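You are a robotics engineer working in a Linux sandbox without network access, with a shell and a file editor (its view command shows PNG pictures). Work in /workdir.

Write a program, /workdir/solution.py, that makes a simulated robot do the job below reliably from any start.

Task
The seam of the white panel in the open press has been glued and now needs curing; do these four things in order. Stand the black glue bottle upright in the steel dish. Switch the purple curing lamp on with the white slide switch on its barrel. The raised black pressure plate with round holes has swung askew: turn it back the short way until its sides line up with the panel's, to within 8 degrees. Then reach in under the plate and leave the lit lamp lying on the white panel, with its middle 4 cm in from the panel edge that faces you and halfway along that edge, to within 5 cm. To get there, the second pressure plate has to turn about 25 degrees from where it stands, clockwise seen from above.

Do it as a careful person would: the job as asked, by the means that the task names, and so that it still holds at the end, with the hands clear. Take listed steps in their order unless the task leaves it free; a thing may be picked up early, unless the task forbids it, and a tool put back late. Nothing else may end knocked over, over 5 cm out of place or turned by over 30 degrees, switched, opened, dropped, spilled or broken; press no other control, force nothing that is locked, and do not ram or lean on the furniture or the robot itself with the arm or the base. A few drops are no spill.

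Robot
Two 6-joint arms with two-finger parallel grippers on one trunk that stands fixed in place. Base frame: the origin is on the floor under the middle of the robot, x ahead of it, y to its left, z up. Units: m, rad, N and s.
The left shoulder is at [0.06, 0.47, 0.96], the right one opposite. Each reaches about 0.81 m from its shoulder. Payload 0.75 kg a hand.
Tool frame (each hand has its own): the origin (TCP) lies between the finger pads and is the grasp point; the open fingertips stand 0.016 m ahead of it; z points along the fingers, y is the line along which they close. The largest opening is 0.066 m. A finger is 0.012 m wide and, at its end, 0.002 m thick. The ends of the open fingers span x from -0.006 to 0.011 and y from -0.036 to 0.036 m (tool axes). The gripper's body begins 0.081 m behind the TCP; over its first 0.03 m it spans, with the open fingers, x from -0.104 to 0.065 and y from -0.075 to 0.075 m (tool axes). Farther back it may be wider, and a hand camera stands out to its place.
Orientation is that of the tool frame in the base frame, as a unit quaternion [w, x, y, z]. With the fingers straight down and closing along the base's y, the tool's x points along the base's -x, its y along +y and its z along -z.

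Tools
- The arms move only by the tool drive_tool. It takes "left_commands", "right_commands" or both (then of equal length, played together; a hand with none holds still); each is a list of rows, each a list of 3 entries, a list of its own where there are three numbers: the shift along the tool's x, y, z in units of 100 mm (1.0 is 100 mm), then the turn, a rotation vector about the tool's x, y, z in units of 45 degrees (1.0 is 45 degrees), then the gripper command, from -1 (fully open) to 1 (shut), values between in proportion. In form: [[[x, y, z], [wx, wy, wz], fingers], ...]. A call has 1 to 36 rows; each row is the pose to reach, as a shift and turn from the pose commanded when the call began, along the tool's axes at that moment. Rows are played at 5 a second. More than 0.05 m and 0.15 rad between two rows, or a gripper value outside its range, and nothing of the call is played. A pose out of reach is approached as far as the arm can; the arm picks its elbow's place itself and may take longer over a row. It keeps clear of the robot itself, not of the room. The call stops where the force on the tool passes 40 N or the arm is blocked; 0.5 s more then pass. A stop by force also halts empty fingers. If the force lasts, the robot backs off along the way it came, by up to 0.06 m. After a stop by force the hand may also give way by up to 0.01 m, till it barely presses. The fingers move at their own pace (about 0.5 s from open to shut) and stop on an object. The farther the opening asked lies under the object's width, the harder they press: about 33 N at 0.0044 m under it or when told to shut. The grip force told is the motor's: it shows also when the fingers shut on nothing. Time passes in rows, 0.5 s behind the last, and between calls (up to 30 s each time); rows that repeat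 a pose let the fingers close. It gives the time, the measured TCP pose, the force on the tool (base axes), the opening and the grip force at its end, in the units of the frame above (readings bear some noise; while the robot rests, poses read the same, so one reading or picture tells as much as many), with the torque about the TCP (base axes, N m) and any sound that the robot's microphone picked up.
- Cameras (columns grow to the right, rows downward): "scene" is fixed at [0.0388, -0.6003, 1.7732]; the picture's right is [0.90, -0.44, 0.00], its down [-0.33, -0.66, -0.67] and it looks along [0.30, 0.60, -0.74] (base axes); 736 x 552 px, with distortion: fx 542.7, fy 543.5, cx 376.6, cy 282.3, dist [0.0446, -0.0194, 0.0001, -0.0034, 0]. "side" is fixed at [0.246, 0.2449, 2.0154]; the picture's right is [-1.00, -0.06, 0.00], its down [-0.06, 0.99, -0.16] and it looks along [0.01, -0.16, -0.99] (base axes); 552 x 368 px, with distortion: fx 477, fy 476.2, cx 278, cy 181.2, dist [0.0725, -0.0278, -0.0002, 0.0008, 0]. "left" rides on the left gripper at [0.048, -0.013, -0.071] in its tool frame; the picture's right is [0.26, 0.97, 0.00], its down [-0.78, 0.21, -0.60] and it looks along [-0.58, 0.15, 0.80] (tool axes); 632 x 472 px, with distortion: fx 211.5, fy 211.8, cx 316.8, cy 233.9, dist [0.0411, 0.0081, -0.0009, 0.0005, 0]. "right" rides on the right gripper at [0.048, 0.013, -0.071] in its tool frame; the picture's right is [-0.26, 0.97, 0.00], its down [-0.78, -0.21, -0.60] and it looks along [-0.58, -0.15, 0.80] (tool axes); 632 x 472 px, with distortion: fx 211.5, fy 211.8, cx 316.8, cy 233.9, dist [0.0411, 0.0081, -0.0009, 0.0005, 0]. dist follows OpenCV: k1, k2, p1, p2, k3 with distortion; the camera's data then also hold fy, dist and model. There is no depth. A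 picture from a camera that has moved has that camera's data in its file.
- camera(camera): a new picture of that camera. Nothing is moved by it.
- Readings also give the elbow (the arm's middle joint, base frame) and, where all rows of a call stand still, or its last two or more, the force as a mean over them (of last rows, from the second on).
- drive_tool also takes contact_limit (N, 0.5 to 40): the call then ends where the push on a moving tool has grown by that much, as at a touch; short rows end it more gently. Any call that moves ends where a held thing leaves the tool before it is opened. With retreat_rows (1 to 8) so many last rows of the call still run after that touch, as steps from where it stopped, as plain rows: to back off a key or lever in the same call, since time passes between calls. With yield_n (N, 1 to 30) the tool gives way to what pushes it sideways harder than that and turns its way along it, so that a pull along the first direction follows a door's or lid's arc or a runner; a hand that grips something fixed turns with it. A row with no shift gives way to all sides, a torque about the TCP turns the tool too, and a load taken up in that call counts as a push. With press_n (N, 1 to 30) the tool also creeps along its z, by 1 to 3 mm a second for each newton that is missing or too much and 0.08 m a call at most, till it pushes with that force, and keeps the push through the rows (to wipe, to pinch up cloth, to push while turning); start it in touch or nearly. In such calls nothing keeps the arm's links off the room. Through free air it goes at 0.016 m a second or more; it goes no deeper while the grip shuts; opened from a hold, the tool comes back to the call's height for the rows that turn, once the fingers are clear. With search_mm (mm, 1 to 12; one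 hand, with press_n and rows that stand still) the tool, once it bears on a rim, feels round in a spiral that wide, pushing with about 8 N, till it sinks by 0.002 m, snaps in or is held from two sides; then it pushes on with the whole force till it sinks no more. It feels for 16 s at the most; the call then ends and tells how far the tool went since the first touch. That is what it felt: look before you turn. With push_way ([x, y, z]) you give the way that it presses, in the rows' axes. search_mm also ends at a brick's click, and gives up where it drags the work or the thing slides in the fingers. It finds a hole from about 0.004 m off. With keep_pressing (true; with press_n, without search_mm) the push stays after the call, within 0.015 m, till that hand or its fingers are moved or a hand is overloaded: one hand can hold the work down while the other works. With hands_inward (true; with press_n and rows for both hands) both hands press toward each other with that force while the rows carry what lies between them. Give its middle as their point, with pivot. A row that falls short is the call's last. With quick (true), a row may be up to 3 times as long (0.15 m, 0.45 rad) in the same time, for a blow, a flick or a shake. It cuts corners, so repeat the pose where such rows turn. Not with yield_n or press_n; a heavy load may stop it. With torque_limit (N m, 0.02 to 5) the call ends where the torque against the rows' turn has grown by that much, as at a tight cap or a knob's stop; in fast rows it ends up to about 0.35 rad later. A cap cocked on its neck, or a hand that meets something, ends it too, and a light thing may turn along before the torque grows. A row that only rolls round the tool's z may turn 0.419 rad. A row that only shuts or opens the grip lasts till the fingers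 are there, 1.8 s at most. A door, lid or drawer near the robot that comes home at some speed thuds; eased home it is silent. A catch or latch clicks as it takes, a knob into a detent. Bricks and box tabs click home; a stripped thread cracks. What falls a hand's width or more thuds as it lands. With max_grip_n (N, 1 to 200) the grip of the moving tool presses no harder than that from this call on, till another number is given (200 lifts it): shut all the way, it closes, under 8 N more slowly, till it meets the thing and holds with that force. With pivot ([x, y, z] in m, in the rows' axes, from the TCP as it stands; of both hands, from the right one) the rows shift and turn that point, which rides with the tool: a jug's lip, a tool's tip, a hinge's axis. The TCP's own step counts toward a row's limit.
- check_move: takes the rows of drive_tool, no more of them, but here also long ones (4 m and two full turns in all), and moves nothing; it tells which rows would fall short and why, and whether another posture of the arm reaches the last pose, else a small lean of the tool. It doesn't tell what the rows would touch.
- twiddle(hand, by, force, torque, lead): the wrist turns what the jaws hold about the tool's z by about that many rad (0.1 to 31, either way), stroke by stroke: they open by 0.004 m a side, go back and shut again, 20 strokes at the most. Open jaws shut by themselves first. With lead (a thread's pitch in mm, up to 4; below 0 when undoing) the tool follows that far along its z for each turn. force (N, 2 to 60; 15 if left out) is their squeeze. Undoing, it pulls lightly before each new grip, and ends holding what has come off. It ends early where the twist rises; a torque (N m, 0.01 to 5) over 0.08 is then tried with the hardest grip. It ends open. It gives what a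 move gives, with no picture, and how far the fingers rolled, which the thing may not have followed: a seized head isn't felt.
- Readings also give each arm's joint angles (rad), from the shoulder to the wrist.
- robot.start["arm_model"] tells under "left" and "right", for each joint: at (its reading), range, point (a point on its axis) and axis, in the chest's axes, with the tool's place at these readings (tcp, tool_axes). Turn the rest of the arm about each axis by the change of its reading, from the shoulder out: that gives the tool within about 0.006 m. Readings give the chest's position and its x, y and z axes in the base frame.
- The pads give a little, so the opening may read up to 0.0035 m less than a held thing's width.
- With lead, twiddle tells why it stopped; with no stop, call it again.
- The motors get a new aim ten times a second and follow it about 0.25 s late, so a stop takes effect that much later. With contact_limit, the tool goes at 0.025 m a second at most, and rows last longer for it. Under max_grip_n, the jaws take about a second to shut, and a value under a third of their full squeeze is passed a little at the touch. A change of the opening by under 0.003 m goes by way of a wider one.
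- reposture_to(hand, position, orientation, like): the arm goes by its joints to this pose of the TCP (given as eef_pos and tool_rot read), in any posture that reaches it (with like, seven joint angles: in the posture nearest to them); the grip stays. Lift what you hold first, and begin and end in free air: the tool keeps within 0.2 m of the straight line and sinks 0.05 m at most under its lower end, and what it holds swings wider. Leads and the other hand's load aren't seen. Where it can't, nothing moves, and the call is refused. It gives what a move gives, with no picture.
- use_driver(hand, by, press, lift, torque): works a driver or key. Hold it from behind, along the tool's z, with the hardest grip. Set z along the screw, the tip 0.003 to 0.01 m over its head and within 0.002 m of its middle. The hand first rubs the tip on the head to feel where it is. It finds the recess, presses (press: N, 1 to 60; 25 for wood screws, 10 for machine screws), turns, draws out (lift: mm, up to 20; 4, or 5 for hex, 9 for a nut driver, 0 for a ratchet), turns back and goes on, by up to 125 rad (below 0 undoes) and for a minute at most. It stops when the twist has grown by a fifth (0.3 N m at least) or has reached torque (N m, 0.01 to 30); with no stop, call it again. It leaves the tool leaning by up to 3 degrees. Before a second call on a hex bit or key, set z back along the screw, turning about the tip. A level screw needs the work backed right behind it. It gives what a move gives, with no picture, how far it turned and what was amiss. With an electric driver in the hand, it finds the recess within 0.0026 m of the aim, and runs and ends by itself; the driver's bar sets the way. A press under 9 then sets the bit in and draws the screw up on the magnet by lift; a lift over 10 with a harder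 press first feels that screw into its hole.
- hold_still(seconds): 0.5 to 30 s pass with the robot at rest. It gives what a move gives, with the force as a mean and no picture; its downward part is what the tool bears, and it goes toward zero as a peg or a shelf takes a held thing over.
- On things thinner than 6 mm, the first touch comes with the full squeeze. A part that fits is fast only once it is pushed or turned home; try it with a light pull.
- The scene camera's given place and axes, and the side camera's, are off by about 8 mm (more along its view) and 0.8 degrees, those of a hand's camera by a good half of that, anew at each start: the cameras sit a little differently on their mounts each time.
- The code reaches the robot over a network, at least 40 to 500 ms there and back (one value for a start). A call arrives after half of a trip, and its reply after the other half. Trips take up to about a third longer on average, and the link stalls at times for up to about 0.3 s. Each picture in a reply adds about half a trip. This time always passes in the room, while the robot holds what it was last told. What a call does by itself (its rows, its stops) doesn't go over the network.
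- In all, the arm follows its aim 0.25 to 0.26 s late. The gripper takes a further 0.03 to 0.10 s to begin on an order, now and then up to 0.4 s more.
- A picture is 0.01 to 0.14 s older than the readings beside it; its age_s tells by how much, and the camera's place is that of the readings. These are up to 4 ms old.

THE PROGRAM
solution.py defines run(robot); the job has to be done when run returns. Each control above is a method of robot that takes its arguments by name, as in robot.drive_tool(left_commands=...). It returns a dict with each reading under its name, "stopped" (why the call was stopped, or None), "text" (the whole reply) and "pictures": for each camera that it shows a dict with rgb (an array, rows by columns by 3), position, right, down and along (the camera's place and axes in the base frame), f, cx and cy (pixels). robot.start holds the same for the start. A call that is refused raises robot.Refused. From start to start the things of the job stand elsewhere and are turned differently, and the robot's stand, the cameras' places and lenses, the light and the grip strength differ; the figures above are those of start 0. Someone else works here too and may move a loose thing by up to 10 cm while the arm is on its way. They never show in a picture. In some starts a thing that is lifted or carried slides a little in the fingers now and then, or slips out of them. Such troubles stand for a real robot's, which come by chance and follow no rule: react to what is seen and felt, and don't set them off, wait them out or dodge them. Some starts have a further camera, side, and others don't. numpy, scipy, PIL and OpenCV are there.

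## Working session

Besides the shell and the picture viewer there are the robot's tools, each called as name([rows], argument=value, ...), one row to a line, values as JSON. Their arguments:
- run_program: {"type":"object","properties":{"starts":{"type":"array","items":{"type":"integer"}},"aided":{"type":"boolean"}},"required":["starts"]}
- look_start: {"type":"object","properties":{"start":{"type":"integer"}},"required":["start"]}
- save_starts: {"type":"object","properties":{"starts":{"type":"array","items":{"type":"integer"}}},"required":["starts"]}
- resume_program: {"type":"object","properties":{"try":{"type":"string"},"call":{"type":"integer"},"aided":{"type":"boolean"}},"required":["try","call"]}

Start 0 reads:
t: 0.0
left_eef_pos: [0.3003, 0.4702, 1.1579]
left_tool_rot: [-0.004, 0.001, 1.0, -0.001]
left_contact_force: [0.1, 0.8, 0.3]
left_moment: [0.0, 0.01, 0.01]
left_opening: 0.0659
left_grip_force: 0.1
left_joint angles: [-0.002, -0.335, 0.0, 1.585, 0.002, 1.901, -0.003]
left_elbow: [0.017, 0.4701, 1.263]
right_eef_pos: [0.3006, -0.4699, 1.1583]
right_tool_rot: [-0.003, -0.001, 1.0, 0.002]
right_contact_force: [0.2, 0.0, -0.5]
right_moment: [-0.01, -0.04, -0.01]
right_opening: 0.0659
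right_grip_force: 0.1
right_joint angles: [-0.003, -0.335, 0.0, 1.583, 0.003, 1.901, -0.003]
right_elbow: [0.017, -0.4702, 1.2628]
chest position: [0.0001, 0.0, 0.96]
chest axes: [[1.0, 0.0, 0.0], [0.0, 1.0, 0.0], [0.0, 0.0, 1.0]]
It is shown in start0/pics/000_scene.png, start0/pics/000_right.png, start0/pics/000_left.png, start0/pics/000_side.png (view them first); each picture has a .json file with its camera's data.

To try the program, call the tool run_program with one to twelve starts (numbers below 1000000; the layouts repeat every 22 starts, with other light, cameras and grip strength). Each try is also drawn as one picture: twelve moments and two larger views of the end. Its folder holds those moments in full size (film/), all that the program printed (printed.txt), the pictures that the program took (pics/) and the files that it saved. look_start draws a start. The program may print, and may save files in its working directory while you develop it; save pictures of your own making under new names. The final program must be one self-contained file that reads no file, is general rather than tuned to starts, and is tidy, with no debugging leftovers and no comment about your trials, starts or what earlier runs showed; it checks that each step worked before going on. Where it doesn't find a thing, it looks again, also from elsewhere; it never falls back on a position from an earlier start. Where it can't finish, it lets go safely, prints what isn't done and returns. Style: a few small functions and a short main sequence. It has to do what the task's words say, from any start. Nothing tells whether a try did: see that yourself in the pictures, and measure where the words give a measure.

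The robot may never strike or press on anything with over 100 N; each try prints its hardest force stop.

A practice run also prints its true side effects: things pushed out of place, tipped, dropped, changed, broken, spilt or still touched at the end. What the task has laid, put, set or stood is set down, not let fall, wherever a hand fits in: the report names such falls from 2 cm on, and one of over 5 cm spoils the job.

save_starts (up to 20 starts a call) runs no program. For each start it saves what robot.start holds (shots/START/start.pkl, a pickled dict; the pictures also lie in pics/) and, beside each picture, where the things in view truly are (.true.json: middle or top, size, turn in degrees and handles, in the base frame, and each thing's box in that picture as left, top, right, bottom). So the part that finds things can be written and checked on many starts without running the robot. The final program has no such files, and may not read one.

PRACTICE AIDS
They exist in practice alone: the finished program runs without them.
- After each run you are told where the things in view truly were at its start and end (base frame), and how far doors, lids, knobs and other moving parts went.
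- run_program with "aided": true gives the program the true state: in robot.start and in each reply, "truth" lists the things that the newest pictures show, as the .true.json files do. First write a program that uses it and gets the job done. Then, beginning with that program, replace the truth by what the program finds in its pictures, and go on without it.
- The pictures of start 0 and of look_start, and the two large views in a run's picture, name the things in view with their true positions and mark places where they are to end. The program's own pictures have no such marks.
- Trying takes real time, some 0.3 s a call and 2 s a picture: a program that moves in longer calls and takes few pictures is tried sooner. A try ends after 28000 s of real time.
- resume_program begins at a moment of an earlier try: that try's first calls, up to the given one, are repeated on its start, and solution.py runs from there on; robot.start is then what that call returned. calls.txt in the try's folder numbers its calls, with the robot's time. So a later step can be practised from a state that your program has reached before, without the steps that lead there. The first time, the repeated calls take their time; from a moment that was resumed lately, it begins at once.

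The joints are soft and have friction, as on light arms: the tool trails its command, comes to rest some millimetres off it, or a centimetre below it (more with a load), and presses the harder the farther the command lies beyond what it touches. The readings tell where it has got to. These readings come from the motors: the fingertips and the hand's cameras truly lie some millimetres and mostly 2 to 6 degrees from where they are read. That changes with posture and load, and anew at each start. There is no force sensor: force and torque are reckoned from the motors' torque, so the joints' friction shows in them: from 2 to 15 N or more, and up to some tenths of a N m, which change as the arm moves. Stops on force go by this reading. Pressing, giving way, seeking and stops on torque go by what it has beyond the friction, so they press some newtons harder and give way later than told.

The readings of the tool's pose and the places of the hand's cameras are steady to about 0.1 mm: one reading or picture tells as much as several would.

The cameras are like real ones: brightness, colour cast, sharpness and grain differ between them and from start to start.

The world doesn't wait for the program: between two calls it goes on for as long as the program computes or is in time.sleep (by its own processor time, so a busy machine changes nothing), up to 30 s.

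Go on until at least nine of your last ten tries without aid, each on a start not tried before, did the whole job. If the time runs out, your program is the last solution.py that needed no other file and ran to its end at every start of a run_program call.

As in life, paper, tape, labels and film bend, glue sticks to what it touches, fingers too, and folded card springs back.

```bash
cd /workdir; ls -laR . | head -50; cat start0/pics/*.json; nproc; free -g; python3 -c "import cv2, numpy, scipy; print(cv2.__version__, numpy.__version__, scipy.__version__)"
```

```text
.:
total 16
drwxr-xr-x  4 agent agent 4096 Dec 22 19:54 .
drwxr-xr-x 22 root  root  4096 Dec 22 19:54 ..
drwxr-xr-x  2 agent agent 4096 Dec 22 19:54 pics
drwxr-xr-x  3 agent agent 4096 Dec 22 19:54 start0

./pics:
total 8
drwxr-xr-x 2 agent agent 4096 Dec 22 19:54 .
drwxr-xr-x 4 agent agent 4096 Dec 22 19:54 ..

./start0:
total 12
drwxr-xr-x 3 agent agent 4096 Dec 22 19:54 .
drwxr-xr-x 4 agent agent 4096 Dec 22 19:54 ..
drwxr-xr-x 2 agent agent 4096 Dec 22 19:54 pics

./start0/pics:
total 1412
drwxr-xr-x 2 agent agent   4096 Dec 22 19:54 .
drwxr-xr-x 3 agent agent   4096 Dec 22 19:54 ..
-rw-r--r-- 1 agent agent    274 Jan  1  1970 000_left.json
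-rw-r--r-- 1 agent agent 359989 Jan  1  1970 000_left.png
-rw-r--r-- 1 agent agent    275 Jan  1  1970 000_right.json
-rw-r--r-- 1 agent agent 332027 Jan  1  1970 000_right.png
-rw-r--r-- 1 agent agent    278 Jan  1  1970 000_scene.json
-rw-r--r-- 1 agent agent 488691 Jan  1  1970 000_scene.png
-rw-r--r-- 1 agent agent    276 Jan  1  1970 000_side.json
-rw-r--r-- 1 agent agent 232828 Jan  1  1970 000_side.png
{"position": [0.2527, 0.4576, 1.2293], "right": [-0.2542, 0.9672, 0.001], "down": [0.7801, 0.2045, 0.5913], "along": [0.5717, 0.151, -0.8064], "f": 211.5, "cx": 316.8, "cy": 233.9, "fy": 211.8, "dist": [0.0411, 0.0081, -0.0009, 0.0005, 0], "model": "radial", "age_s": 0.024}{"position": [0.2534, -0.458, 1.229], "right": [0.2554, 0.9668, 0.0019], "down": [0.7791, -0.207, 0.5918], "along": [0.5725, -0.1497, -0.8061], "f": 211.5, "cx": 316.8, "cy": 233.9, "fy": 211.8, "dist": [0.0411, 0.0081, -0.0009, 0.0005, 0], "model": "radial", "age_s": 0.046}{"position": [0.0388, -0.6003, 1.7732], "right": [0.8981, -0.4398, 0.0], "down": [-0.3255, -0.6648, -0.6724], "along": [0.2957, 0.6039, -0.7402], "f": 542.7, "cx": 376.6, "cy": 282.3, "fy": 543.5, "dist": [0.0446, -0.0194, 0.0001, -0.0034, 0], "model": "radial", "age_s": 0.113}{"position": [0.246, 0.2449, 2.0154], "right": [-0.9979, -0.0649, 0.0], "down": [-0.0641, 0.9857, -0.156], "along": [0.0101, -0.1556, -0.9878], "f": 477.0, "cx": 278.0, "cy": 181.2, "fy": 476.2, "dist": [0.0725, -0.0278, -0.0002, 0.0008, 0], "model": "radial", "age_s": 0.121}2
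               total        used        free      shared  buff/cache   available
Mem:               3           0           3           0           0           3
Swap:              0           0           0
4.12.0 2.3.5 1.16.1
```

View /workdir/start0/pics/000_scene.png

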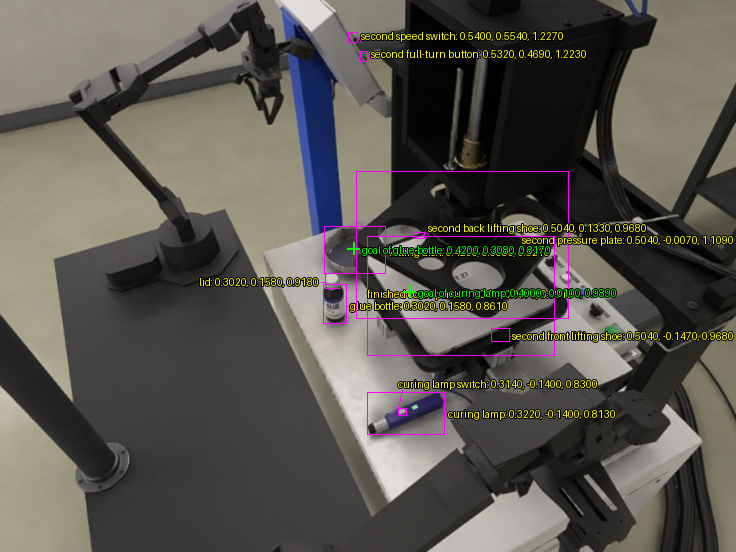

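View /workdir/start0/pics/000_side.png

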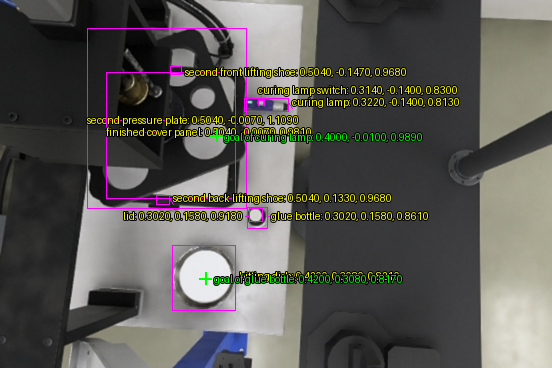

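View /workdir/start0/pics/000_left.png

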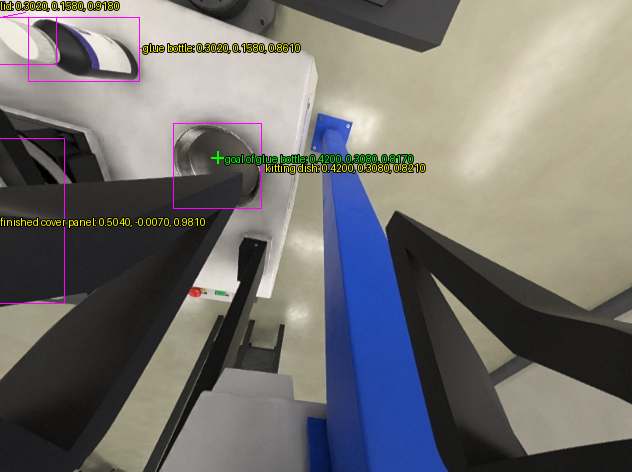

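View /workdir/start0/pics/000_right.png

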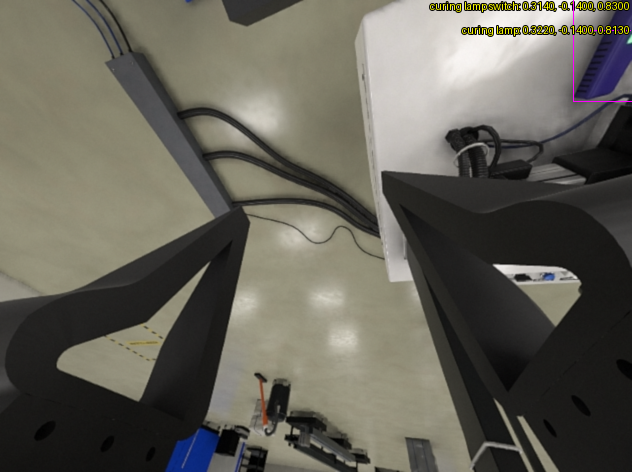

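save_starts(starts=[0,1,2,3,4,5,6,7,8,9,10,11,12,13,14,15,16,17,18,19])

```text
shots/0: start.pkl, pics/000_scene.true.json, pics/000_right.true.json, pics/000_left.true.json, pics/000_side.true.json
shots/1: start.pkl, pics/000_scene.true.json, pics/000_right.true.json, pics/000_left.true.json, pics/000_side.true.json
shots/2: start.pkl, pics/000_scene.true.json, pics/000_right.true.json, pics/000_left.true.json, pics/000_side.true.json
shots/3: start.pkl, pics/000_scene.true.json, pics/000_right.true.json, pics/000_left.true.json, pics/000_side.true.json
shots/4: start.pkl, pics/000_scene.true.json, pics/000_right.true.json, pics/000_left.true.json, pics/000_side.true.json
shots/5: start.pkl, pics/000_scene.true.json, pics/000_right.true.json, pics/000_left.true.json, pics/000_side.true.json
shots/6: start.pkl, pics/000_scene.true.json, pics/000_right.true.json, pics/000_left.true.json, pics/000_side.true.json
shots/7: start.pkl, pics/000_scene.true.json, pics/000_right.true.json, pics/000_left.true.json, pics/000_side.true.json
shots/8: start.pkl, pics/000_scene.true.json, pics/000_right.true.json, pics/000_left.true.json, pics/000_side.true.json
shots/9: start.pkl, pics/000_scene.true.json, pics/000_right.true.json, pics/000_left.true.json, pics/000_side.true.json
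shots/10: start.pkl, pics/000_scene.true.json, pics/000_right.true.json, pics/000_left.true.json, pics/000_side.true.json
shots/11: start.pkl, pics/000_scene.true.json, pics/000_right.true.json, pics/000_left.true.json, pics/000_side.true.json
shots/12: start.pkl, pics/000_scene.true.json, pics/000_right.true.json, pics/000_left.true.json, pics/000_side.true.json
shots/13: start.pkl, pics/000_scene.true.json, pics/000_right.true.json, pics/000_left.true.json, pics/000_side.true.json
shots/14: start.pkl, pics/000_scene.true.json, pics/000_right.true.json, pics/000_left.true.json, pics/000_side.true.json
shots/15: start.pkl, pics/000_scene.true.json, pics/000_right.true.json, pics/000_left.true.json, pics/000_side.true.json
shots/16: start.pkl, pics/000_scene.true.json, pics/000_right.true.json, pics/000_left.true.json, pics/000_side.true.json
shots/17: start.pkl, pics/000_scene.true.json, pics/000_right.true.json, pics/000_left.true.json, pics/000_side.true.json
shots/18: start.pkl, pics/000_scene.true.json, pics/000_right.true.json, pics/000_left.true.json, pics/000_side.true.json
shots/19: start.pkl, pics/000_scene.true.json, pics/000_right.true.json, pics/000_left.true.json, pics/000_side.true.json
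```

save_starts(starts=[20,21,22,23,24,25,26,27,28,29,30,31,32,33,34,35,36,37,38,39])

```text
shots/20: start.pkl, pics/000_scene.true.json, pics/000_right.true.json, pics/000_left.true.json, pics/000_side.true.json
shots/21: start.pkl, pics/000_scene.true.json, pics/000_right.true.json, pics/000_left.true.json, pics/000_side.true.json
shots/22: start.pkl, pics/000_scene.true.json, pics/000_right.true.json, pics/000_left.true.json, pics/000_side.true.json
shots/23: start.pkl, pics/000_scene.true.json, pics/000_right.true.json, pics/000_left.true.json, pics/000_side.true.json
shots/24: start.pkl, pics/000_scene.true.json, pics/000_right.true.json, pics/000_left.true.json, pics/000_side.true.json
shots/25: start.pkl, pics/000_scene.true.json, pics/000_right.true.json, pics/000_left.true.json, pics/000_side.true.json
shots/26: start.pkl, pics/000_scene.true.json, pics/000_right.true.json, pics/000_left.true.json, pics/000_side.true.json
shots/27: start.pkl, pics/000_scene.true.json, pics/000_right.true.json, pics/000_left.true.json, pics/000_side.true.json
shots/28: start.pkl, pics/000_scene.true.json, pics/000_right.true.json, pics/000_left.true.json, pics/000_side.true.json
shots/29: start.pkl, pics/000_scene.true.json, pics/000_right.true.json, pics/000_left.true.json, pics/000_side.true.json
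shots/30: start.pkl, pics/000_scene.true.json, pics/000_right.true.json, pics/000_left.true.json, pics/000_side.true.json
shots/31: start.pkl, pics/000_scene.true.json, pics/000_right.true.json, pics/000_left.true.json, pics/000_side.true.json
shots/32: start.pkl, pics/000_scene.true.json, pics/000_right.true.json, pics/000_left.true.json, pics/000_side.true.json
shots/33: start.pkl, pics/000_scene.true.json, pics/000_right.true.json, pics/000_left.true.json, pics/000_side.true.json
shots/34: start.pkl, pics/000_scene.true.json, pics/000_right.true.json, pics/000_left.true.json, pics/000_side.true.json
shots/35: start.pkl, pics/000_scene.true.json, pics/000_right.true.json, pics/000_left.true.json, pics/000_side.true.json
shots/36: start.pkl, pics/000_scene.true.json, pics/000_right.true.json, pics/000_left.true.json, pics/000_side.true.json
shots/37: start.pkl, pics/000_scene.true.json, pics/000_right.true.json, pics/000_left.true.json, pics/000_side.true.json
shots/38: start.pkl, pics/000_scene.true.json, pics/000_right.true.json, pics/000_left.true.json, pics/000_side.true.json
shots/39: start.pkl, pics/000_scene.true.json, pics/000_right.true.json, pics/000_left.true.json, pics/000_side.true.json
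```

```bash
cd /workdir; ls -R shots/0; cat shots/0/pics/*.true.json; python3 -c "
import pickle,pprint
d=pickle.load(open('shots/0/start.pkl','rb'))
for k,v in d.items():
    if k=='pictures':
        for c,p in v.items(): print(c,{a:(b if a!='rgb' else b.shape) for a,b in p.items()})
    else: print(k, ':', v)
"
```

```text
shots/0:
pics
start.pkl

shots/0/pics:
000_left.json
000_left.png
000_left.true.json
000_right.json
000_right.png
000_right.true.json
000_scene.json
000_scene.png
000_scene.true.json
000_side.json
000_side.png
000_side.true.json
{"time_s": 0.0, "things": [{"name": "glue bottle", "centre": [0.302, 0.158, 0.861], "size": [0.046, 0.046, 0.123], "yaw": -55.0, "tilt": 0, "foot_top_z": [0.8, 0.923], "box": [28, 17, 139, 81]}, {"name": "kitting dish", "centre": [0.42, 0.308, 0.821], "size": [0.15, 0.146, 0.042], "yaw": 135.0, "tilt": 0, "foot_top_z": [0.8, 0.842], "box": [173, 123, 261, 208]}, {"name": "curing lamp switch", "centre": [0.314, -0.14, 0.83], "handles": [[0.314, -0.14, 0.831]], "moves": "slides", "axis": [-1.0, 0.03, 0.0], "now": 0.0, "shut_open": [0.0, 0.008]}, {"name": "second pressure plate", "centre": [0.504, -0.007, 1.109], "moves": "turns", "axis": [0.0, 0.0, 1.0], "pivot": [0.504, -0.007, 1.11], "now": 25.0, "shut_open": [0.0, 360.0]}, {"name": "curing lamp", "centre": [0.322, -0.14, 0.813], "size": [0.158, 0.026, 0.026], "yaw": 178.0, "tilt": 0, "foot_top_z": [0.8, 0.826]}, {"name": "finished cover panel", "centre": [0.504, -0.007, 0.981], "size": [0.276, 0.276, 0.009], "yaw": 0.0, "tilt": 0, "foot_top_z": [0.977, 0.986], "box": [-27, 138, 64, 303]}, {"name": "second full-turn button", "centre": [0.532, 0.469, 1.223], "handles": [[0.538, 0.469, 1.226]], "moves": "slides", "axis": [-0.88, 0.0, -0.47], "now": -0.0, "shut_open": [0.0, 0.004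]}, {"name": "second speed switch", "centre": [0.54, 0.554, 1.227], "handles": [[0.545, 0.554, 1.23]], "moves": "turns", "axis": [-0.88, 0.0, -0.47], "pivot": [0.525, 0.554, 1.219], "now": 90.0, "shut_open": [0.0, 90.0]}, {"name": "lid", "centre": [0.302, 0.158, 0.918], "size": [0.028, 0.028, 0.016], "yaw": -55.0, "tilt": 0, "foot_top_z": [0.91, 0.926], "box": [-6, 17, 56, 64]}, {"name": "second front lifting shoe", "centre": [0.504, -0.147, 0.968], "moves": "slides", "axis": [0.0, 0.0, 1.0], "now": -0.0, "shut_open": [0.0, 0.022]}, {"name": "second back lifting shoe", "centre": [0.504, 0.133, 0.968], "moves": "slides", "axis": [0.0, 0.0, 1.0], "now": -0.0, "shut_open": [0.0, 0.022]}]}{"time_s": 0.0, "things": [{"name": "glue bottle", "centre": [0.302, 0.158, 0.861], "size": [0.046, 0.046, 0.123], "yaw": -55.0, "tilt": 0, "foot_top_z": [0.8, 0.923]}, {"name": "kitting dish", "centre": [0.42, 0.308, 0.821], "size": [0.15, 0.146, 0.042], "yaw": 135.0, "tilt": 0, "foot_top_z": [0.8, 0.842]}, {"name": "curing lamp switch", "centre": [0.314, -0.14, 0.83], "handles": [[0.314, -0.14, 0.831]], "moves": "slides", "axis": [-1.0, 0.03, 0.0], "now": 0.0, "shut_open": [0.0, 0.008], "box": [645, -18, 678, 10]}, {"name": "second pressure plate", "centre": [0.504, -0.007, 1.109], "moves": "turns", "axis": [0.0, 0.0, 1.0], "pivot": [0.504, -0.007, 1.11], "now": 25.0, "shut_open": [0.0, 360.0]}, {"name": "curing lamp", "centre": [0.322, -0.14, 0.813], "size": [0.158, 0.026, 0.026], "yaw": 178.0, "tilt": 0, "foot_top_z": [0.8, 0.826], "box": [573, -44, 688, 101]}, {"name": "finished cover panel", "centre": [0.504, -0.007, 0.981], "size": [0.276, 0.276, 0.009], "yaw": 0.0, "tilt": 0, "foot_top_z": [0.977, 0.986]}, {"name": "second full-turn button", "centre": [0.532, 0.469, 1.223], "handles":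 [[0.538, 0.469, 1.226]], "moves": "slides", "axis": [-0.88, 0.0, -0.47], "now": -0.0, "shut_open": [0.0, 0.004]}, {"name": "second speed switch", "centre": [0.54, 0.554, 1.227], "handles": [[0.545, 0.554, 1.23]], "moves": "turns", "axis": [-0.88, 0.0, -0.47], "pivot": [0.525, 0.554, 1.219], "now": 90.0, "shut_open": [0.0, 90.0]}, {"name": "lid", "centre": [0.302, 0.158, 0.918], "size": [0.028, 0.028, 0.016], "yaw": -55.0, "tilt": 0, "foot_top_z": [0.91, 0.926]}, {"name": "second front lifting shoe", "centre": [0.504, -0.147, 0.968], "moves": "slides", "axis": [0.0, 0.0, 1.0], "now": -0.0, "shut_open": [0.0, 0.022]}, {"name": "second back lifting shoe", "centre": [0.504, 0.133, 0.968], "moves": "slides", "axis": [0.0, 0.0, 1.0], "now": -0.0, "shut_open": [0.0, 0.022]}]}{"time_s": 0.0, "things": [{"name": "glue bottle", "centre": [0.302, 0.158, 0.861], "size": [0.046, 0.046, 0.123], "yaw": -55.0, "tilt": 0, "foot_top_z": [0.8, 0.923], "box": [323, 284, 346, 323]}, {"name": "kitting dish", "centre": [0.42, 0.308, 0.821], "size": [0.15, 0.146, 0.042], "yaw": 135.0, "tilt": 0, "foot_top_z": [0.8, 0.842], "box": [324, 226, 385, 273]}, {"name": "curing lamp switch", "centre": [0.314, -0.14, 0.83], "handles": [[0.314, -0.14, 0.831]], "moves": "slides", "axis": [-1.0, 0.03, 0.0], "now": 0.0, "shut_open": [0.0, 0.008], "box": [398, 408, 406, 415]}, {"name": "second pressure plate", "centre": [0.504, -0.007, 1.109], "moves": "turns", "axis": [0.0, 0.0, 1.0], "pivot": [0.504, -0.007, 1.11], "now": 25.0, "shut_open": [0.0, 360.0], "box": [356, 171, 568, 318]}, {"name": "curing lamp", "centre": [0.322, -0.14, 0.813], "size": [0.158, 0.026, 0.026], "yaw": 178.0, "tilt": 0, "foot_top_z": [0.8, 0.826], "box": [367, 392, 444, 434]}, {"name": "finished cover panel", "centre": [0.504, -0.007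, 0.981], "size": [0.276, 0.276, 0.009], "yaw": 0.0, "tilt": 0, "foot_top_z": [0.977, 0.986], "box": [367, 236, 554, 355]}, {"name": "second full-turn button", "centre": [0.532, 0.469, 1.223], "handles": [[0.538, 0.469, 1.226]], "moves": "slides", "axis": [-0.88, 0.0, -0.47], "now": -0.0, "shut_open": [0.0, 0.004], "box": [360, 51, 367, 61]}, {"name": "second speed switch", "centre": [0.54, 0.554, 1.227], "handles": [[0.545, 0.554, 1.23]], "moves": "turns", "axis": [-0.88, 0.0, -0.47], "pivot": [0.525, 0.554, 1.219], "now": 90.0, "shut_open": [0.0, 90.0], "box": [348, 32, 357, 42]}, {"name": "lid", "centre": [0.302, 0.158, 0.918], "size": [0.028, 0.028, 0.016], "yaw": -55.0, "tilt": 0, "foot_top_z": [0.91, 0.926], "box": [325, 273, 339, 288]}, {"name": "second front lifting shoe", "centre": [0.504, -0.147, 0.968], "moves": "slides", "axis": [0.0, 0.0, 1.0], "now": -0.0, "shut_open": [0.0, 0.022], "box": [491, 328, 509, 341]}, {"name": "second back lifting shoe", "centre": [0.504, 0.133, 0.968], "moves": "slides", "axis": [0.0, 0.0, 1.0], "now": -0.0, "shut_open": [0.0, 0.022], "box": [413, 232, 424, 238]}]}{"time_s": 0.0, "things": [{"name": "glue bottle", "centre": [0.302, 0.158, 0.861], "size": [0.046, 0.046, 0.123], "yaw": -55.0, "tilt": 0, "foot_top_z": [0.8, 0.923], "box": [247, 207, 267, 228]}, {"name": "kitting dish", "centre": [0.42, 0.308, 0.821], "size": [0.15, 0.146, 0.042], "yaw": 135.0, "tilt": 0, "foot_top_z": [0.8, 0.842], "box": [172, 245, 235, 310]}, {"name": "curing lamp switch", "centre": [0.314, -0.14, 0.83], "handles": [[0.314, -0.14, 0.831]], "moves": "slides", "axis": [-1.0, 0.03, 0.0], "now": 0.0, "shut_open": [0.0, 0.008], "box": [258, 100, 264, 105]}, {"name": "second pressure plate", "centre": [0.504, -0.007, 1.109], "moves": "turns", "axis": [0.0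, 0.0, 1.0], "pivot": [0.504, -0.007, 1.11], "now": 25.0, "shut_open": [0.0, 360.0], "box": [87, 28, 246, 208]}, {"name": "curing lamp", "centre": [0.322, -0.14, 0.813], "size": [0.158, 0.026, 0.026], "yaw": 178.0, "tilt": 0, "foot_top_z": [0.8, 0.826], "box": [244, 98, 288, 111]}, {"name": "finished cover panel", "centre": [0.504, -0.007, 0.981], "size": [0.276, 0.276, 0.009], "yaw": 0.0, "tilt": 0, "foot_top_z": [0.977, 0.986], "box": [106, 72, 235, 198]}, {"name": "second full-turn button", "centre": [0.532, 0.469, 1.223], "handles": [[0.538, 0.469, 1.226]], "moves": "slides", "axis": [-0.88, 0.0, -0.47], "now": -0.0, "shut_open": [0.0, 0.004]}, {"name": "second speed switch", "centre": [0.54, 0.554, 1.227], "handles": [[0.545, 0.554, 1.23]], "moves": "turns", "axis": [-0.88, 0.0, -0.47], "pivot": [0.525, 0.554, 1.219], "now": 90.0, "shut_open": [0.0, 90.0]}, {"name": "lid", "centre": [0.302, 0.158, 0.918], "size": [0.028, 0.028, 0.016], "yaw": -55.0, "tilt": 0, "foot_top_z": [0.91, 0.926], "box": [249, 208, 262, 221]}, {"name": "second front lifting shoe", "centre": [0.504, -0.147, 0.968], "moves": "slides", "axis": [0.0, 0.0, 1.0], "now": -0.0, "shut_open": [0.0, 0.022], "box": [170, 66, 181, 74]}, {"name": "second back lifting shoe", "centre": [0.504, 0.133, 0.968], "moves": "slides", "axis": [0.0, 0.0, 1.0], "now": -0.0, "shut_open": [0.0, 0.022], "box": [156, 195, 169, 204]}]}stopped : None
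text : t: 0.0
left_eef_pos: [0.3003, 0.4702, 1.1579]
left_tool_rot: [-0.004, 0.001, 1.0, -0.001]
left_contact_force: [0.1, 0.8, 0.3]
left_moment: [0.0, 0.01, 0.01]
left_opening: 0.0659
left_grip_force: 0.1
left_joint angles: [-0.002, -0.335, 0.0, 1.585, 0.002, 1.901, -0.003]
left_elbow: [0.017, 0.4701, 1.263]
right_eef_pos: [0.3006, -0.4699, 1.1583]
right_tool_rot: [-0.003, -0.001, 1.0, 0.002]
right_contact_force: [0.2, 0.0, -0.5]
right_moment: [-0.01, -0.04, -0.01]
right_opening: 0.0659
right_grip_force: 0.1
right_joint angles: [-0.003, -0.335, 0.0, 1.583, 0.003, 1.901, -0.003]
right_elbow: [0.017, -0.4702, 1.2628]
chest position: [0.0001, 0.0, 0.96]
chest axes: [[1.0, 0.0, 0.0], [0.0, 1.0, 0.0], [0.0, 0.0, 1.0]]
t : 0.0
left_eef_pos : [0.3003, 0.4702, 1.1579]
left_tool_rot : [-0.004, 0.001, 1.0, -0.001]
left_contact_force : [0.1, 0.8, 0.3]
left_moment : [0.0, 0.01, 0.01]
left_opening : 0.0659
left_grip_force : 0.1
left_joint angles : [-0.002, -0.335, 0.0, 1.585, 0.002, 1.901, -0.003]
left_elbow : [0.017, 0.4701, 1.263]
right_eef_pos : [0.3006, -0.4699, 1.1583]
right_tool_rot : [-0.003, -0.001, 1.0, 0.002]
right_contact_force : [0.2, 0.0, -0.5]
right_moment : [-0.01, -0.04, -0.01]
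right_opening : 0.0659
right_grip_force : 0.1
right_joint angles : [-0.003, -0.335, 0.0, 1.583, 0.003, 1.901, -0.003]
right_elbow : [0.017, -0.4702, 1.2628]
chest position : [0.0001, 0.0, 0.96]
chest axes : [[1.0, 0.0, 0.0], [0.0, 1.0, 0.0], [0.0, 0.0, 1.0]]
scene {'position': array([ 0.0388, -0.6003,  1.7732]), 'right': array([ 0.8981, -0.4398,  0.    ]), 'down': array([-0.3255, -0.6648, -0.6724]), 'along': array([ 0.2957,  0.6039, -0.7402]), 'f': 542.7, 'cx': 376.6, 'cy': 282.3, 'fy': 543.5, 'dist': array([ 0.0446, -0.0194,  0.0001, -0.0034,  0.    ]), 'model': 'radial', 'age_s': 0.113, 'rgb': (552, 736, 3)}
right {'position': array([ 0.2534, -0.458 ,  1.229 ]), 'right': array([0.2554, 0.9668, 0.0019]), 'down': array([ 0.7791, -0.207 ,  0.5918]), 'along': array([ 0.5725, -0.1497, -0.8061]), 'f': 211.5, 'cx': 316.8, 'cy': 233.9, 'fy': 211.8, 'dist': array([ 0.0411,  0.0081, -0.0009,  0.0005,  0.    ]), 'model': 'radial', 'age_s': 0.046, 'rgb': (472, 632, 3)}
left {'position': array([0.2527, 0.4576, 1.2293]), 'right': array([-0.2542,  0.9672,  0.001 ]), 'down': array([0.7801, 0.2045, 0.5913]), 'along': array([ 0.5717,  0.151 , -0.8064]), 'f': 211.5, 'cx': 316.8, 'cy': 233.9, 'fy': 211.8, 'dist': array([ 0.0411,  0.0081, -0.0009,  0.0005,  0.    ]), 'model': 'radial', 'age_s': 0.024, 'rgb': (472, 632, 3)}
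side {'position': array([0.246 , 0.2449, 2.0154]), 'right': array([-0.9979, -0.0649,  0.    ]), 'down': array([-0.0641,  0.9857, -0.156 ]), 'along': array([ 0.0101, -0.1556, -0.9878]), 'f': 477.0, 'cx': 278.0, 'cy': 181.2, 'fy': 476.2, 'dist': array([ 0.0725, -0.0278, -0.0002,  0.0008,  0.    ]), 'model': 'radial', 'age_s': 0.121, 'rgb': (368, 552, 3)}
arm_model : {'left': {'at': [-0.00175, -0.3358, 0.0, 1.58493, 0.00087, 1.90049, -0.00332], 'range': [[-3.05433, 3.05433], [-1.81514, 1.22173], [0.0, 0.0], [0.03491, 3.10669], [-3.05433, 3.05433], [-1.8326, 2.19911], [-3.05433, 3.05433]], 'point': [[0.06, 0.47, -0.048], [0.06, 0.47, 0.0], [0.06, 0.47, 0.0], [0.0173, 0.4699, 0.3029], [0.2071, 0.4702, 0.3661], [0.302, 0.4704, 0.3977], [0.3011, 0.4703, 0.293]], 'axis': [[0.0, 0.0, -1.0], [-0.0017, 1.0, 0.0], [0.0, 0.0, 0.0], [-0.0017, 1.0, 0.0], [-0.9487, -0.0016, -0.3162], [-0.0014, 1.0, -0.0009], [0.008, 0.0009, 1.0]], 'slides': [False, False, False, False, False, False, False], 'tcp': [0.3004, 0.4702, 0.198], 'tool_axes': [[-1.0, 0.0011, 0.0072], [0.0011, 1.0, -0.0009], [-0.0072, -0.0009, -1.0]]}, 'right': {'at': [-0.00262, -0.33563, 0.0, 1.58319, 0.00367, 1.90084, -0.00367], 'range': [[-3.05433, 3.05433], [-1.81514, 1.22173], [0.0, 0.0], [0.03491, 3.10669], [-3.05433, 3.05433], [-1.8326, 2.19911], [-3.05433, 3.05433]], 'point': [[0.06, -0.47, -0.0481], [0.06, -0.47, 0.0], [0.06, -0.47, 0.0], [0.0174, -0.4699, 0.3029], [0.2071, -0.4704, 0.3664], [0.3019, -0.4706, 0.3982], [0.3012, -0.4703, 0.2934]], 'axis': [[0.0, 0.0, 1.0], [0.0027, 1.0, 0.0], [0.0, 0.0, 0.0], [0.0027, 1.0, 0.0], [0.9482, -0.0025, 0.3177], [0.0015, 1.0, 0.0034], [-0.0068, 0.0034, -1.0]], 'slides': [False, False, False, False, False, False, False], 'tcp': [0.3006, -0.47, 0.1984], 'tool_axes': [[-1.0, -0.0014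, 0.006], [-0.0014, 1.0, 0.0034], [-0.006, 0.0034, -1.0]]}}
```

View /workdir/shots/0/pics/000_scene.png

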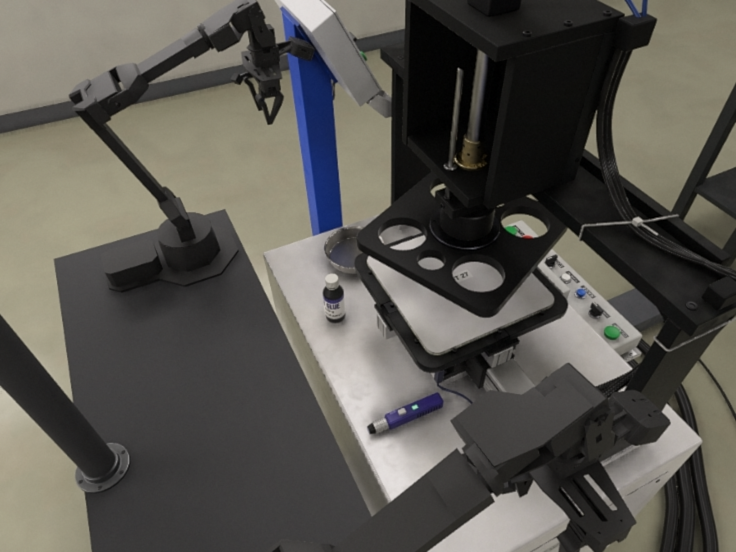

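```bash
cd /workdir; cat > tab.py <<'E'
import pickle,json,glob,numpy as np
for s in range(40):
    d=pickle.load(open(f'shots/{s}/start.pkl','rb'))
    T={t['name']:t for t in json.load(open(f'shots/{s}/pics/000_scene.true.json'))['things']}
    g=lambda n:[v for k,v in T.items() if k.endswith(n)]
    def f(n):
        t=g(n)
        if not t: return 'none'
        t=t[0]
        return f"{t['centre']} {t.get('yaw',t.get('now'))}"
    print(s,'B',f('glue bottle'),'D',f('dish'),'L',f('curing lamp'),'P',f('pressure plate'),'W',f('panel'),list(d['pictures'])[3:],d['chest position'],d['pictures']['scene']['position'].round(2))
E
python3 tab.py
python3 - <<'E'
from PIL import Image
for k in range(2):
    W=Image.new('RGB',(4*490,3*368))
    for i in range(12):
        W.paste(Image.open(f'/workdir/shots/{k*12+i}/pics/000_scene.png').resize((490,368)),(i%4*490,i//4*368))
    W.save(f'/workdir/m{k}.png')
E
```

```text
0 B [0.302, 0.158, 0.861] -55.0 D [0.42, 0.308, 0.821] 135.0 L [0.322, -0.14, 0.813] 178.0 P [0.504, -0.007, 1.109] 25.0 W [0.504, -0.007, 0.981] 0.0 ['side'] [0.0001, 0.0, 0.96] [ 0.04 -0.6   1.77]
1 B [0.364, 0.063, 0.861] 65.0 D [0.39, 0.359, 0.821] 79.0 L [0.345, -0.087, 0.813] -48.0 P [0.504, -0.007, 1.109] 25.0 W [0.504, -0.007, 0.981] 0.0 ['side'] [-0.0002, -0.0001, 0.9599] [-0.21 -0.84  1.95]
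2 B [0.383, 0.091, 0.861] 29.0 D [0.36, 0.246, 0.821] 152.0 L [0.304, -0.046, 0.813] -67.0 P [0.504, -0.057, 1.109] 25.0 W [0.504, -0.057, 0.981] 0.0 ['side'] [-0.0001, 0.0001, 0.9601] [-0.16 -0.63  1.57]
3 B [0.41, 0.144, 0.861] 155.0 D [0.375, 0.326, 0.821] 54.0 L [0.371, 0.051, 0.813] -166.0 P [0.554, 0.043, 1.109] 25.0 W [0.554, 0.043, 0.981] 0.0 ['side'] [-0.0, -0.0, 0.96] [ 0.08 -0.72  1.69]
4 B [0.282, 0.119, 0.861] -72.0 D [0.44, 0.221, 0.821] 156.0 L [0.354, -0.081, 0.813] -126.0 P [0.504, -0.007, 1.109] 25.0 W [0.504, -0.007, 0.981] 0.0 ['side'] [0.0, -0.0001, 0.9599] [-0.03 -0.66  1.62]
5 B [0.271, 0.14, 0.861] 99.0 D [0.401, 0.392, 0.821] -88.0 L [0.358, -0.092, 0.813] -108.0 P [0.504, 0.043, 1.109] 25.0 W [0.504, 0.043, 0.981] 0.0 ['side'] [-0.0002, 0.0, 0.96] [ 0.32 -0.79  2.18]
6 B [0.43, 0.043, 0.861] -125.0 D [0.397, 0.219, 0.821] 107.0 L [0.336, -0.116, 0.813] 36.0 P [0.504, -0.107, 1.109] 25.0 W [0.504, -0.107, 0.981] 0.0 ['side'] [-0.0, 0.0, 0.96] [-0.02  0.75  2.15]
7 B [0.436, 0.089, 0.861] 43.0 D [0.39, 0.264, 0.821] 115.0 L [0.249, -0.146, 0.813] -103.0 P [0.504, -0.057, 1.109] 25.0 W [0.504, -0.057, 0.981] 0.0 ['side'] [0.0002, 0.0, 0.96] [0.17 0.48 1.86]
8 B [0.242, 0.088, 0.861] 178.0 D [0.303, 0.298, 0.821] -83.0 L [0.307, -0.062, 0.813] 47.0 P [0.504, -0.007, 1.109] 25.0 W [0.504, -0.007, 0.981] 0.0 ['side'] [0.0001, -0.0001, 0.96] [-0.11  1.09  2.3 ]
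9 B [0.25, 0.035, 0.861] 86.0 D [0.354, 0.173, 0.821] -103.0 L [0.324, -0.18, 0.813] -6.0 P [0.504, -0.207, 1.109] 25.0 W [0.504, -0.207, 0.981] 0.0 ['side'] [-0.0001, -0.0001, 0.9601] [-0.36 -0.44  1.56]
10 B [0.316, 0.072, 0.861] -59.0 D [0.428, 0.228, 0.821] 101.0 L [0.241, -0.032, 0.813] 82.0 P [0.504, -0.007, 1.109] 25.0 W [0.504, -0.007, 0.981] 0.0 ['side'] [0.0, 0.0, 0.9602] [-0.24 -0.79  1.92]
11 B [0.377, 0.074, 0.861] -95.0 D [0.403, 0.279, 0.821] -41.0 L [0.345, -0.127, 0.813] 61.0 P [0.504, -0.057, 1.109] 25.0 W [0.504, -0.057, 0.981] 0.0 ['side'] [0.0, 0.0, 0.9601] [-0.09  0.66  1.56]
12 B [0.266, 0.112, 0.861] 33.0 D [0.389, 0.327, 0.821] -125.0 L [0.321, -0.111, 0.813] 150.0 P [0.504, -0.007, 1.109] 25.0 W [0.504, -0.007, 0.981] 0.0 ['side'] [-0.0, 0.0, 0.9599] [ 0.03 -0.69  1.7 ]
13 B [0.438, -0.019, 0.861] 63.0 D [0.372, 0.203, 0.821] -14.0 L [0.363, -0.155, 0.813] 140.0 P [0.554, -0.157, 1.109] 25.0 W [0.554, -0.157, 0.981] 0.0 ['side'] [-0.0, 0.0001, 0.96] [0.41 0.7  1.71]
14 B [0.324, 0.119, 0.861] -12.0 D [0.368, 0.303, 0.821] 156.0 L [0.345, -0.056, 0.813] 134.0 P [0.554, -0.007, 1.109] 25.0 W [0.554, -0.007, 0.981] 0.0 ['side'] [0.0001, 0.0001, 0.96] [ 0.44 -0.83  2.09]
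15 B [0.247, 0.172, 0.861] -144.0 D [0.416, 0.306, 0.821] 103.0 L [0.31, -0.093, 0.813] 140.0 P [0.504, -0.007, 1.109] 25.0 W [0.504, -0.007, 0.981] 0.0 ['side'] [-0.0002, 0.0001, 0.96] [-0.34  0.56  2.05]
16 B [0.377, 0.127, 0.861] -88.0 D [0.285, 0.254, 0.821] -85.0 L [0.386, -0.046, 0.813] 72.0 P [0.504, -0.007, 1.109] 25.0 W [0.504, -0.007, 0.981] 0.0 ['side'] [-0.0, -0.0001, 0.9599] [-0.02 -0.81  1.33]
17 B [0.247, 0.145, 0.861] 122.0 D [0.306, 0.296, 0.821] 167.0 L [0.316, -0.025, 0.813] 125.0 P [0.504, -0.007, 1.109] 25.0 W [0.504, -0.007, 0.981] 0.0 ['side'] [0.0, -0.0001, 0.9598] [ 0.02 -0.67  1.67]
18 B [0.392, 0.061, 0.861] 104.0 D [0.304, 0.269, 0.821] 116.0 L [0.317, -0.141, 0.813] -68.0 P [0.504, -0.007, 1.109] 25.0 W [0.504, -0.007, 0.981] 0.0 ['side'] [0.0001, -0.0001, 0.9601] [0.16 1.16 1.59]
19 B [0.346, -0.088, 0.861] -106.0 D [0.392, 0.221, 0.821] -57.0 L [0.376, -0.169, 0.813] 11.0 P [0.604, -0.107, 1.109] 25.0 W [0.604, -0.107, 0.981] 0.0 ['side'] [-0.0001, -0.0, 0.96] [-0.11  0.01  1.51]
20 B [0.425, 0.029, 0.861] 38.0 D [0.456, 0.178, 0.821] 90.0 L [0.29, -0.081, 0.813] -122.0 P [0.504, -0.107, 1.109] 25.0 W [0.504, -0.107, 0.981] 0.0 ['side'] [0.0001, -0.0001, 0.9602] [0.11 0.61 1.84]
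21 B [0.321, 0.053, 0.861] -37.0 D [0.347, 0.292, 0.821] 43.0 L [0.288, -0.147, 0.813] -29.0 P [0.504, -0.007, 1.109] 25.0 W [0.504, -0.007, 0.981] 0.0 ['side'] [-0.0, -0.0001, 0.9599] [-0.16 -0.81  1.97]
22 B [0.302, 0.158, 0.861] -55.0 D [0.42, 0.308, 0.821] 135.0 L [0.322, -0.14, 0.813] 178.0 P [0.504, -0.007, 1.109] 25.0 W [0.504, -0.007, 0.981] 0.0 ['side'] [-0.0, -0.0001, 0.96] [-0.14 -0.54  1.71]
23 B [0.364, 0.063, 0.861] 65.0 D [0.39, 0.359, 0.821] 79.0 L [0.345, -0.087, 0.813] -48.0 P [0.504, -0.007, 1.109] 25.0 W [0.504, -0.007, 0.981] 0.0 ['side'] [-0.0, -0.0002, 0.9599] [-0.03  0.41  1.89]
24 B [0.383, 0.091, 0.861] 29.0 D [0.36, 0.246, 0.821] 152.0 L [0.304, -0.046, 0.813] -67.0 P [0.504, -0.057, 1.109] 25.0 W [0.504, -0.057, 0.981] 0.0 ['side'] [-0.0001, -0.0001, 0.9599] [-0.24 -0.85  1.87]
25 B [0.41, 0.144, 0.861] 155.0 D [0.375, 0.326, 0.821] 54.0 L [0.371, 0.051, 0.813] -166.0 P [0.554, 0.043, 1.109] 25.0 W [0.554, 0.043, 0.981] 0.0 ['side'] [0.0, -0.0, 0.96] [-0.14  0.64  2.13]
26 B [0.282, 0.119, 0.861] -72.0 D [0.44, 0.221, 0.821] 156.0 L [0.354, -0.081, 0.813] -126.0 P [0.504, -0.007, 1.109] 25.0 W [0.504, -0.007, 0.981] 0.0 ['side'] [0.0, 0.0, 0.9599] [-0.2  -0.84  1.89]
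27 B [0.271, 0.14, 0.861] 99.0 D [0.401, 0.392, 0.821] -88.0 L [0.358, -0.092, 0.813] -108.0 P [0.504, 0.043, 1.109] 25.0 W [0.504, 0.043, 0.981] 0.0 ['side'] [0.0002, 0.0001, 0.96] [-0.08 -0.68  1.69]
28 B [0.43, 0.043, 0.861] -125.0 D [0.397, 0.219, 0.821] 107.0 L [0.336, -0.116, 0.813] 36.0 P [0.504, -0.107, 1.109] 25.0 W [0.504, -0.107, 0.981] 0.0 ['side'] [0.0001, 0.0, 0.96] [-0.04  0.72  1.66]
29 B [0.436, 0.089, 0.861] 43.0 D [0.39, 0.264, 0.821] 115.0 L [0.249, -0.146, 0.813] -103.0 P [0.504, -0.057, 1.109] 25.0 W [0.504, -0.057, 0.981] 0.0 ['side'] [-0.0, 0.0001, 0.9601] [-0.13  0.56  2.15]
30 B [0.242, 0.088, 0.861] 178.0 D [0.303, 0.298, 0.821] -83.0 L [0.307, -0.062, 0.813] 47.0 P [0.504, -0.007, 1.109] 25.0 W [0.504, -0.007, 0.981] 0.0 ['side'] [0.0002, -0.0, 0.9599] [-0.03  0.65  2.14]
31 B [0.25, 0.035, 0.861] 86.0 D [0.354, 0.173, 0.821] -103.0 L [0.324, -0.18, 0.813] -6.0 P [0.504, -0.207, 1.109] 25.0 W [0.504, -0.207, 0.981] 0.0 ['side'] [0.0, -0.0002, 0.96] [-0.24 -0.41  1.73]
32 B [0.316, 0.072, 0.861] -59.0 D [0.428, 0.228, 0.821] 101.0 L [0.241, -0.032, 0.813] 82.0 P [0.504, -0.007, 1.109] 25.0 W [0.504, -0.007, 0.981] 0.0 ['side'] [-0.0, 0.0, 0.9599] [ 0.02 -0.64  1.7 ]
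33 B [0.377, 0.074, 0.861] -95.0 D [0.403, 0.279, 0.821] -41.0 L [0.345, -0.127, 0.813] 61.0 P [0.504, -0.057, 1.109] 25.0 W [0.504, -0.057, 0.981] 0.0 ['side'] [-0.0001, 0.0002, 0.96] [-0.21  0.87  1.84]
34 B [0.266, 0.112, 0.861] 33.0 D [0.389, 0.327, 0.821] -125.0 L [0.321, -0.111, 0.813] 150.0 P [0.504, -0.007, 1.109] 25.0 W [0.504, -0.007, 0.981] 0.0 ['side'] [0.0001, 0.0, 0.96] [-0.05 -0.67  1.67]
35 B [0.438, -0.019, 0.861] 63.0 D [0.372, 0.203, 0.821] -14.0 L [0.363, -0.155, 0.813] 140.0 P [0.554, -0.157, 1.109] 25.0 W [0.554, -0.157, 0.981] 0.0 ['side'] [-0.0, -0.0001, 0.9599] [0.4  1.16 2.31]
36 B [0.324, 0.119, 0.861] -12.0 D [0.368, 0.303, 0.821] 156.0 L [0.345, -0.056, 0.813] 134.0 P [0.554, -0.007, 1.109] 25.0 W [0.554, -0.007, 0.981] 0.0 ['side'] [-0.0, -0.0, 0.96] [-0.04 -0.68  1.59]
37 B [0.247, 0.172, 0.861] -144.0 D [0.416, 0.306, 0.821] 103.0 L [0.31, -0.093, 0.813] 140.0 P [0.504, -0.007, 1.109] 25.0 W [0.504, -0.007, 0.981] 0.0 ['side'] [0.0001, -0.0002, 0.9601] [-0.14  0.7   2.07]
38 B [0.377, 0.127, 0.861] -88.0 D [0.285, 0.254, 0.821] -85.0 L [0.386, -0.046, 0.813] 72.0 P [0.504, -0.007, 1.109] 25.0 W [0.504, -0.007, 0.981] 0.0 ['side'] [-0.0002, -0.0, 0.9599] [-0.17 -1.11  1.44]
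39 B [0.247, 0.145, 0.861] 122.0 D [0.306, 0.296, 0.821] 167.0 L [0.316, -0.025, 0.813] 125.0 P [0.504, -0.007, 1.109] 25.0 W [0.504, -0.007, 0.981] 0.0 ['side'] [-0.0, 0.0001, 0.9599] [ 0.56 -0.82  2.06]
```

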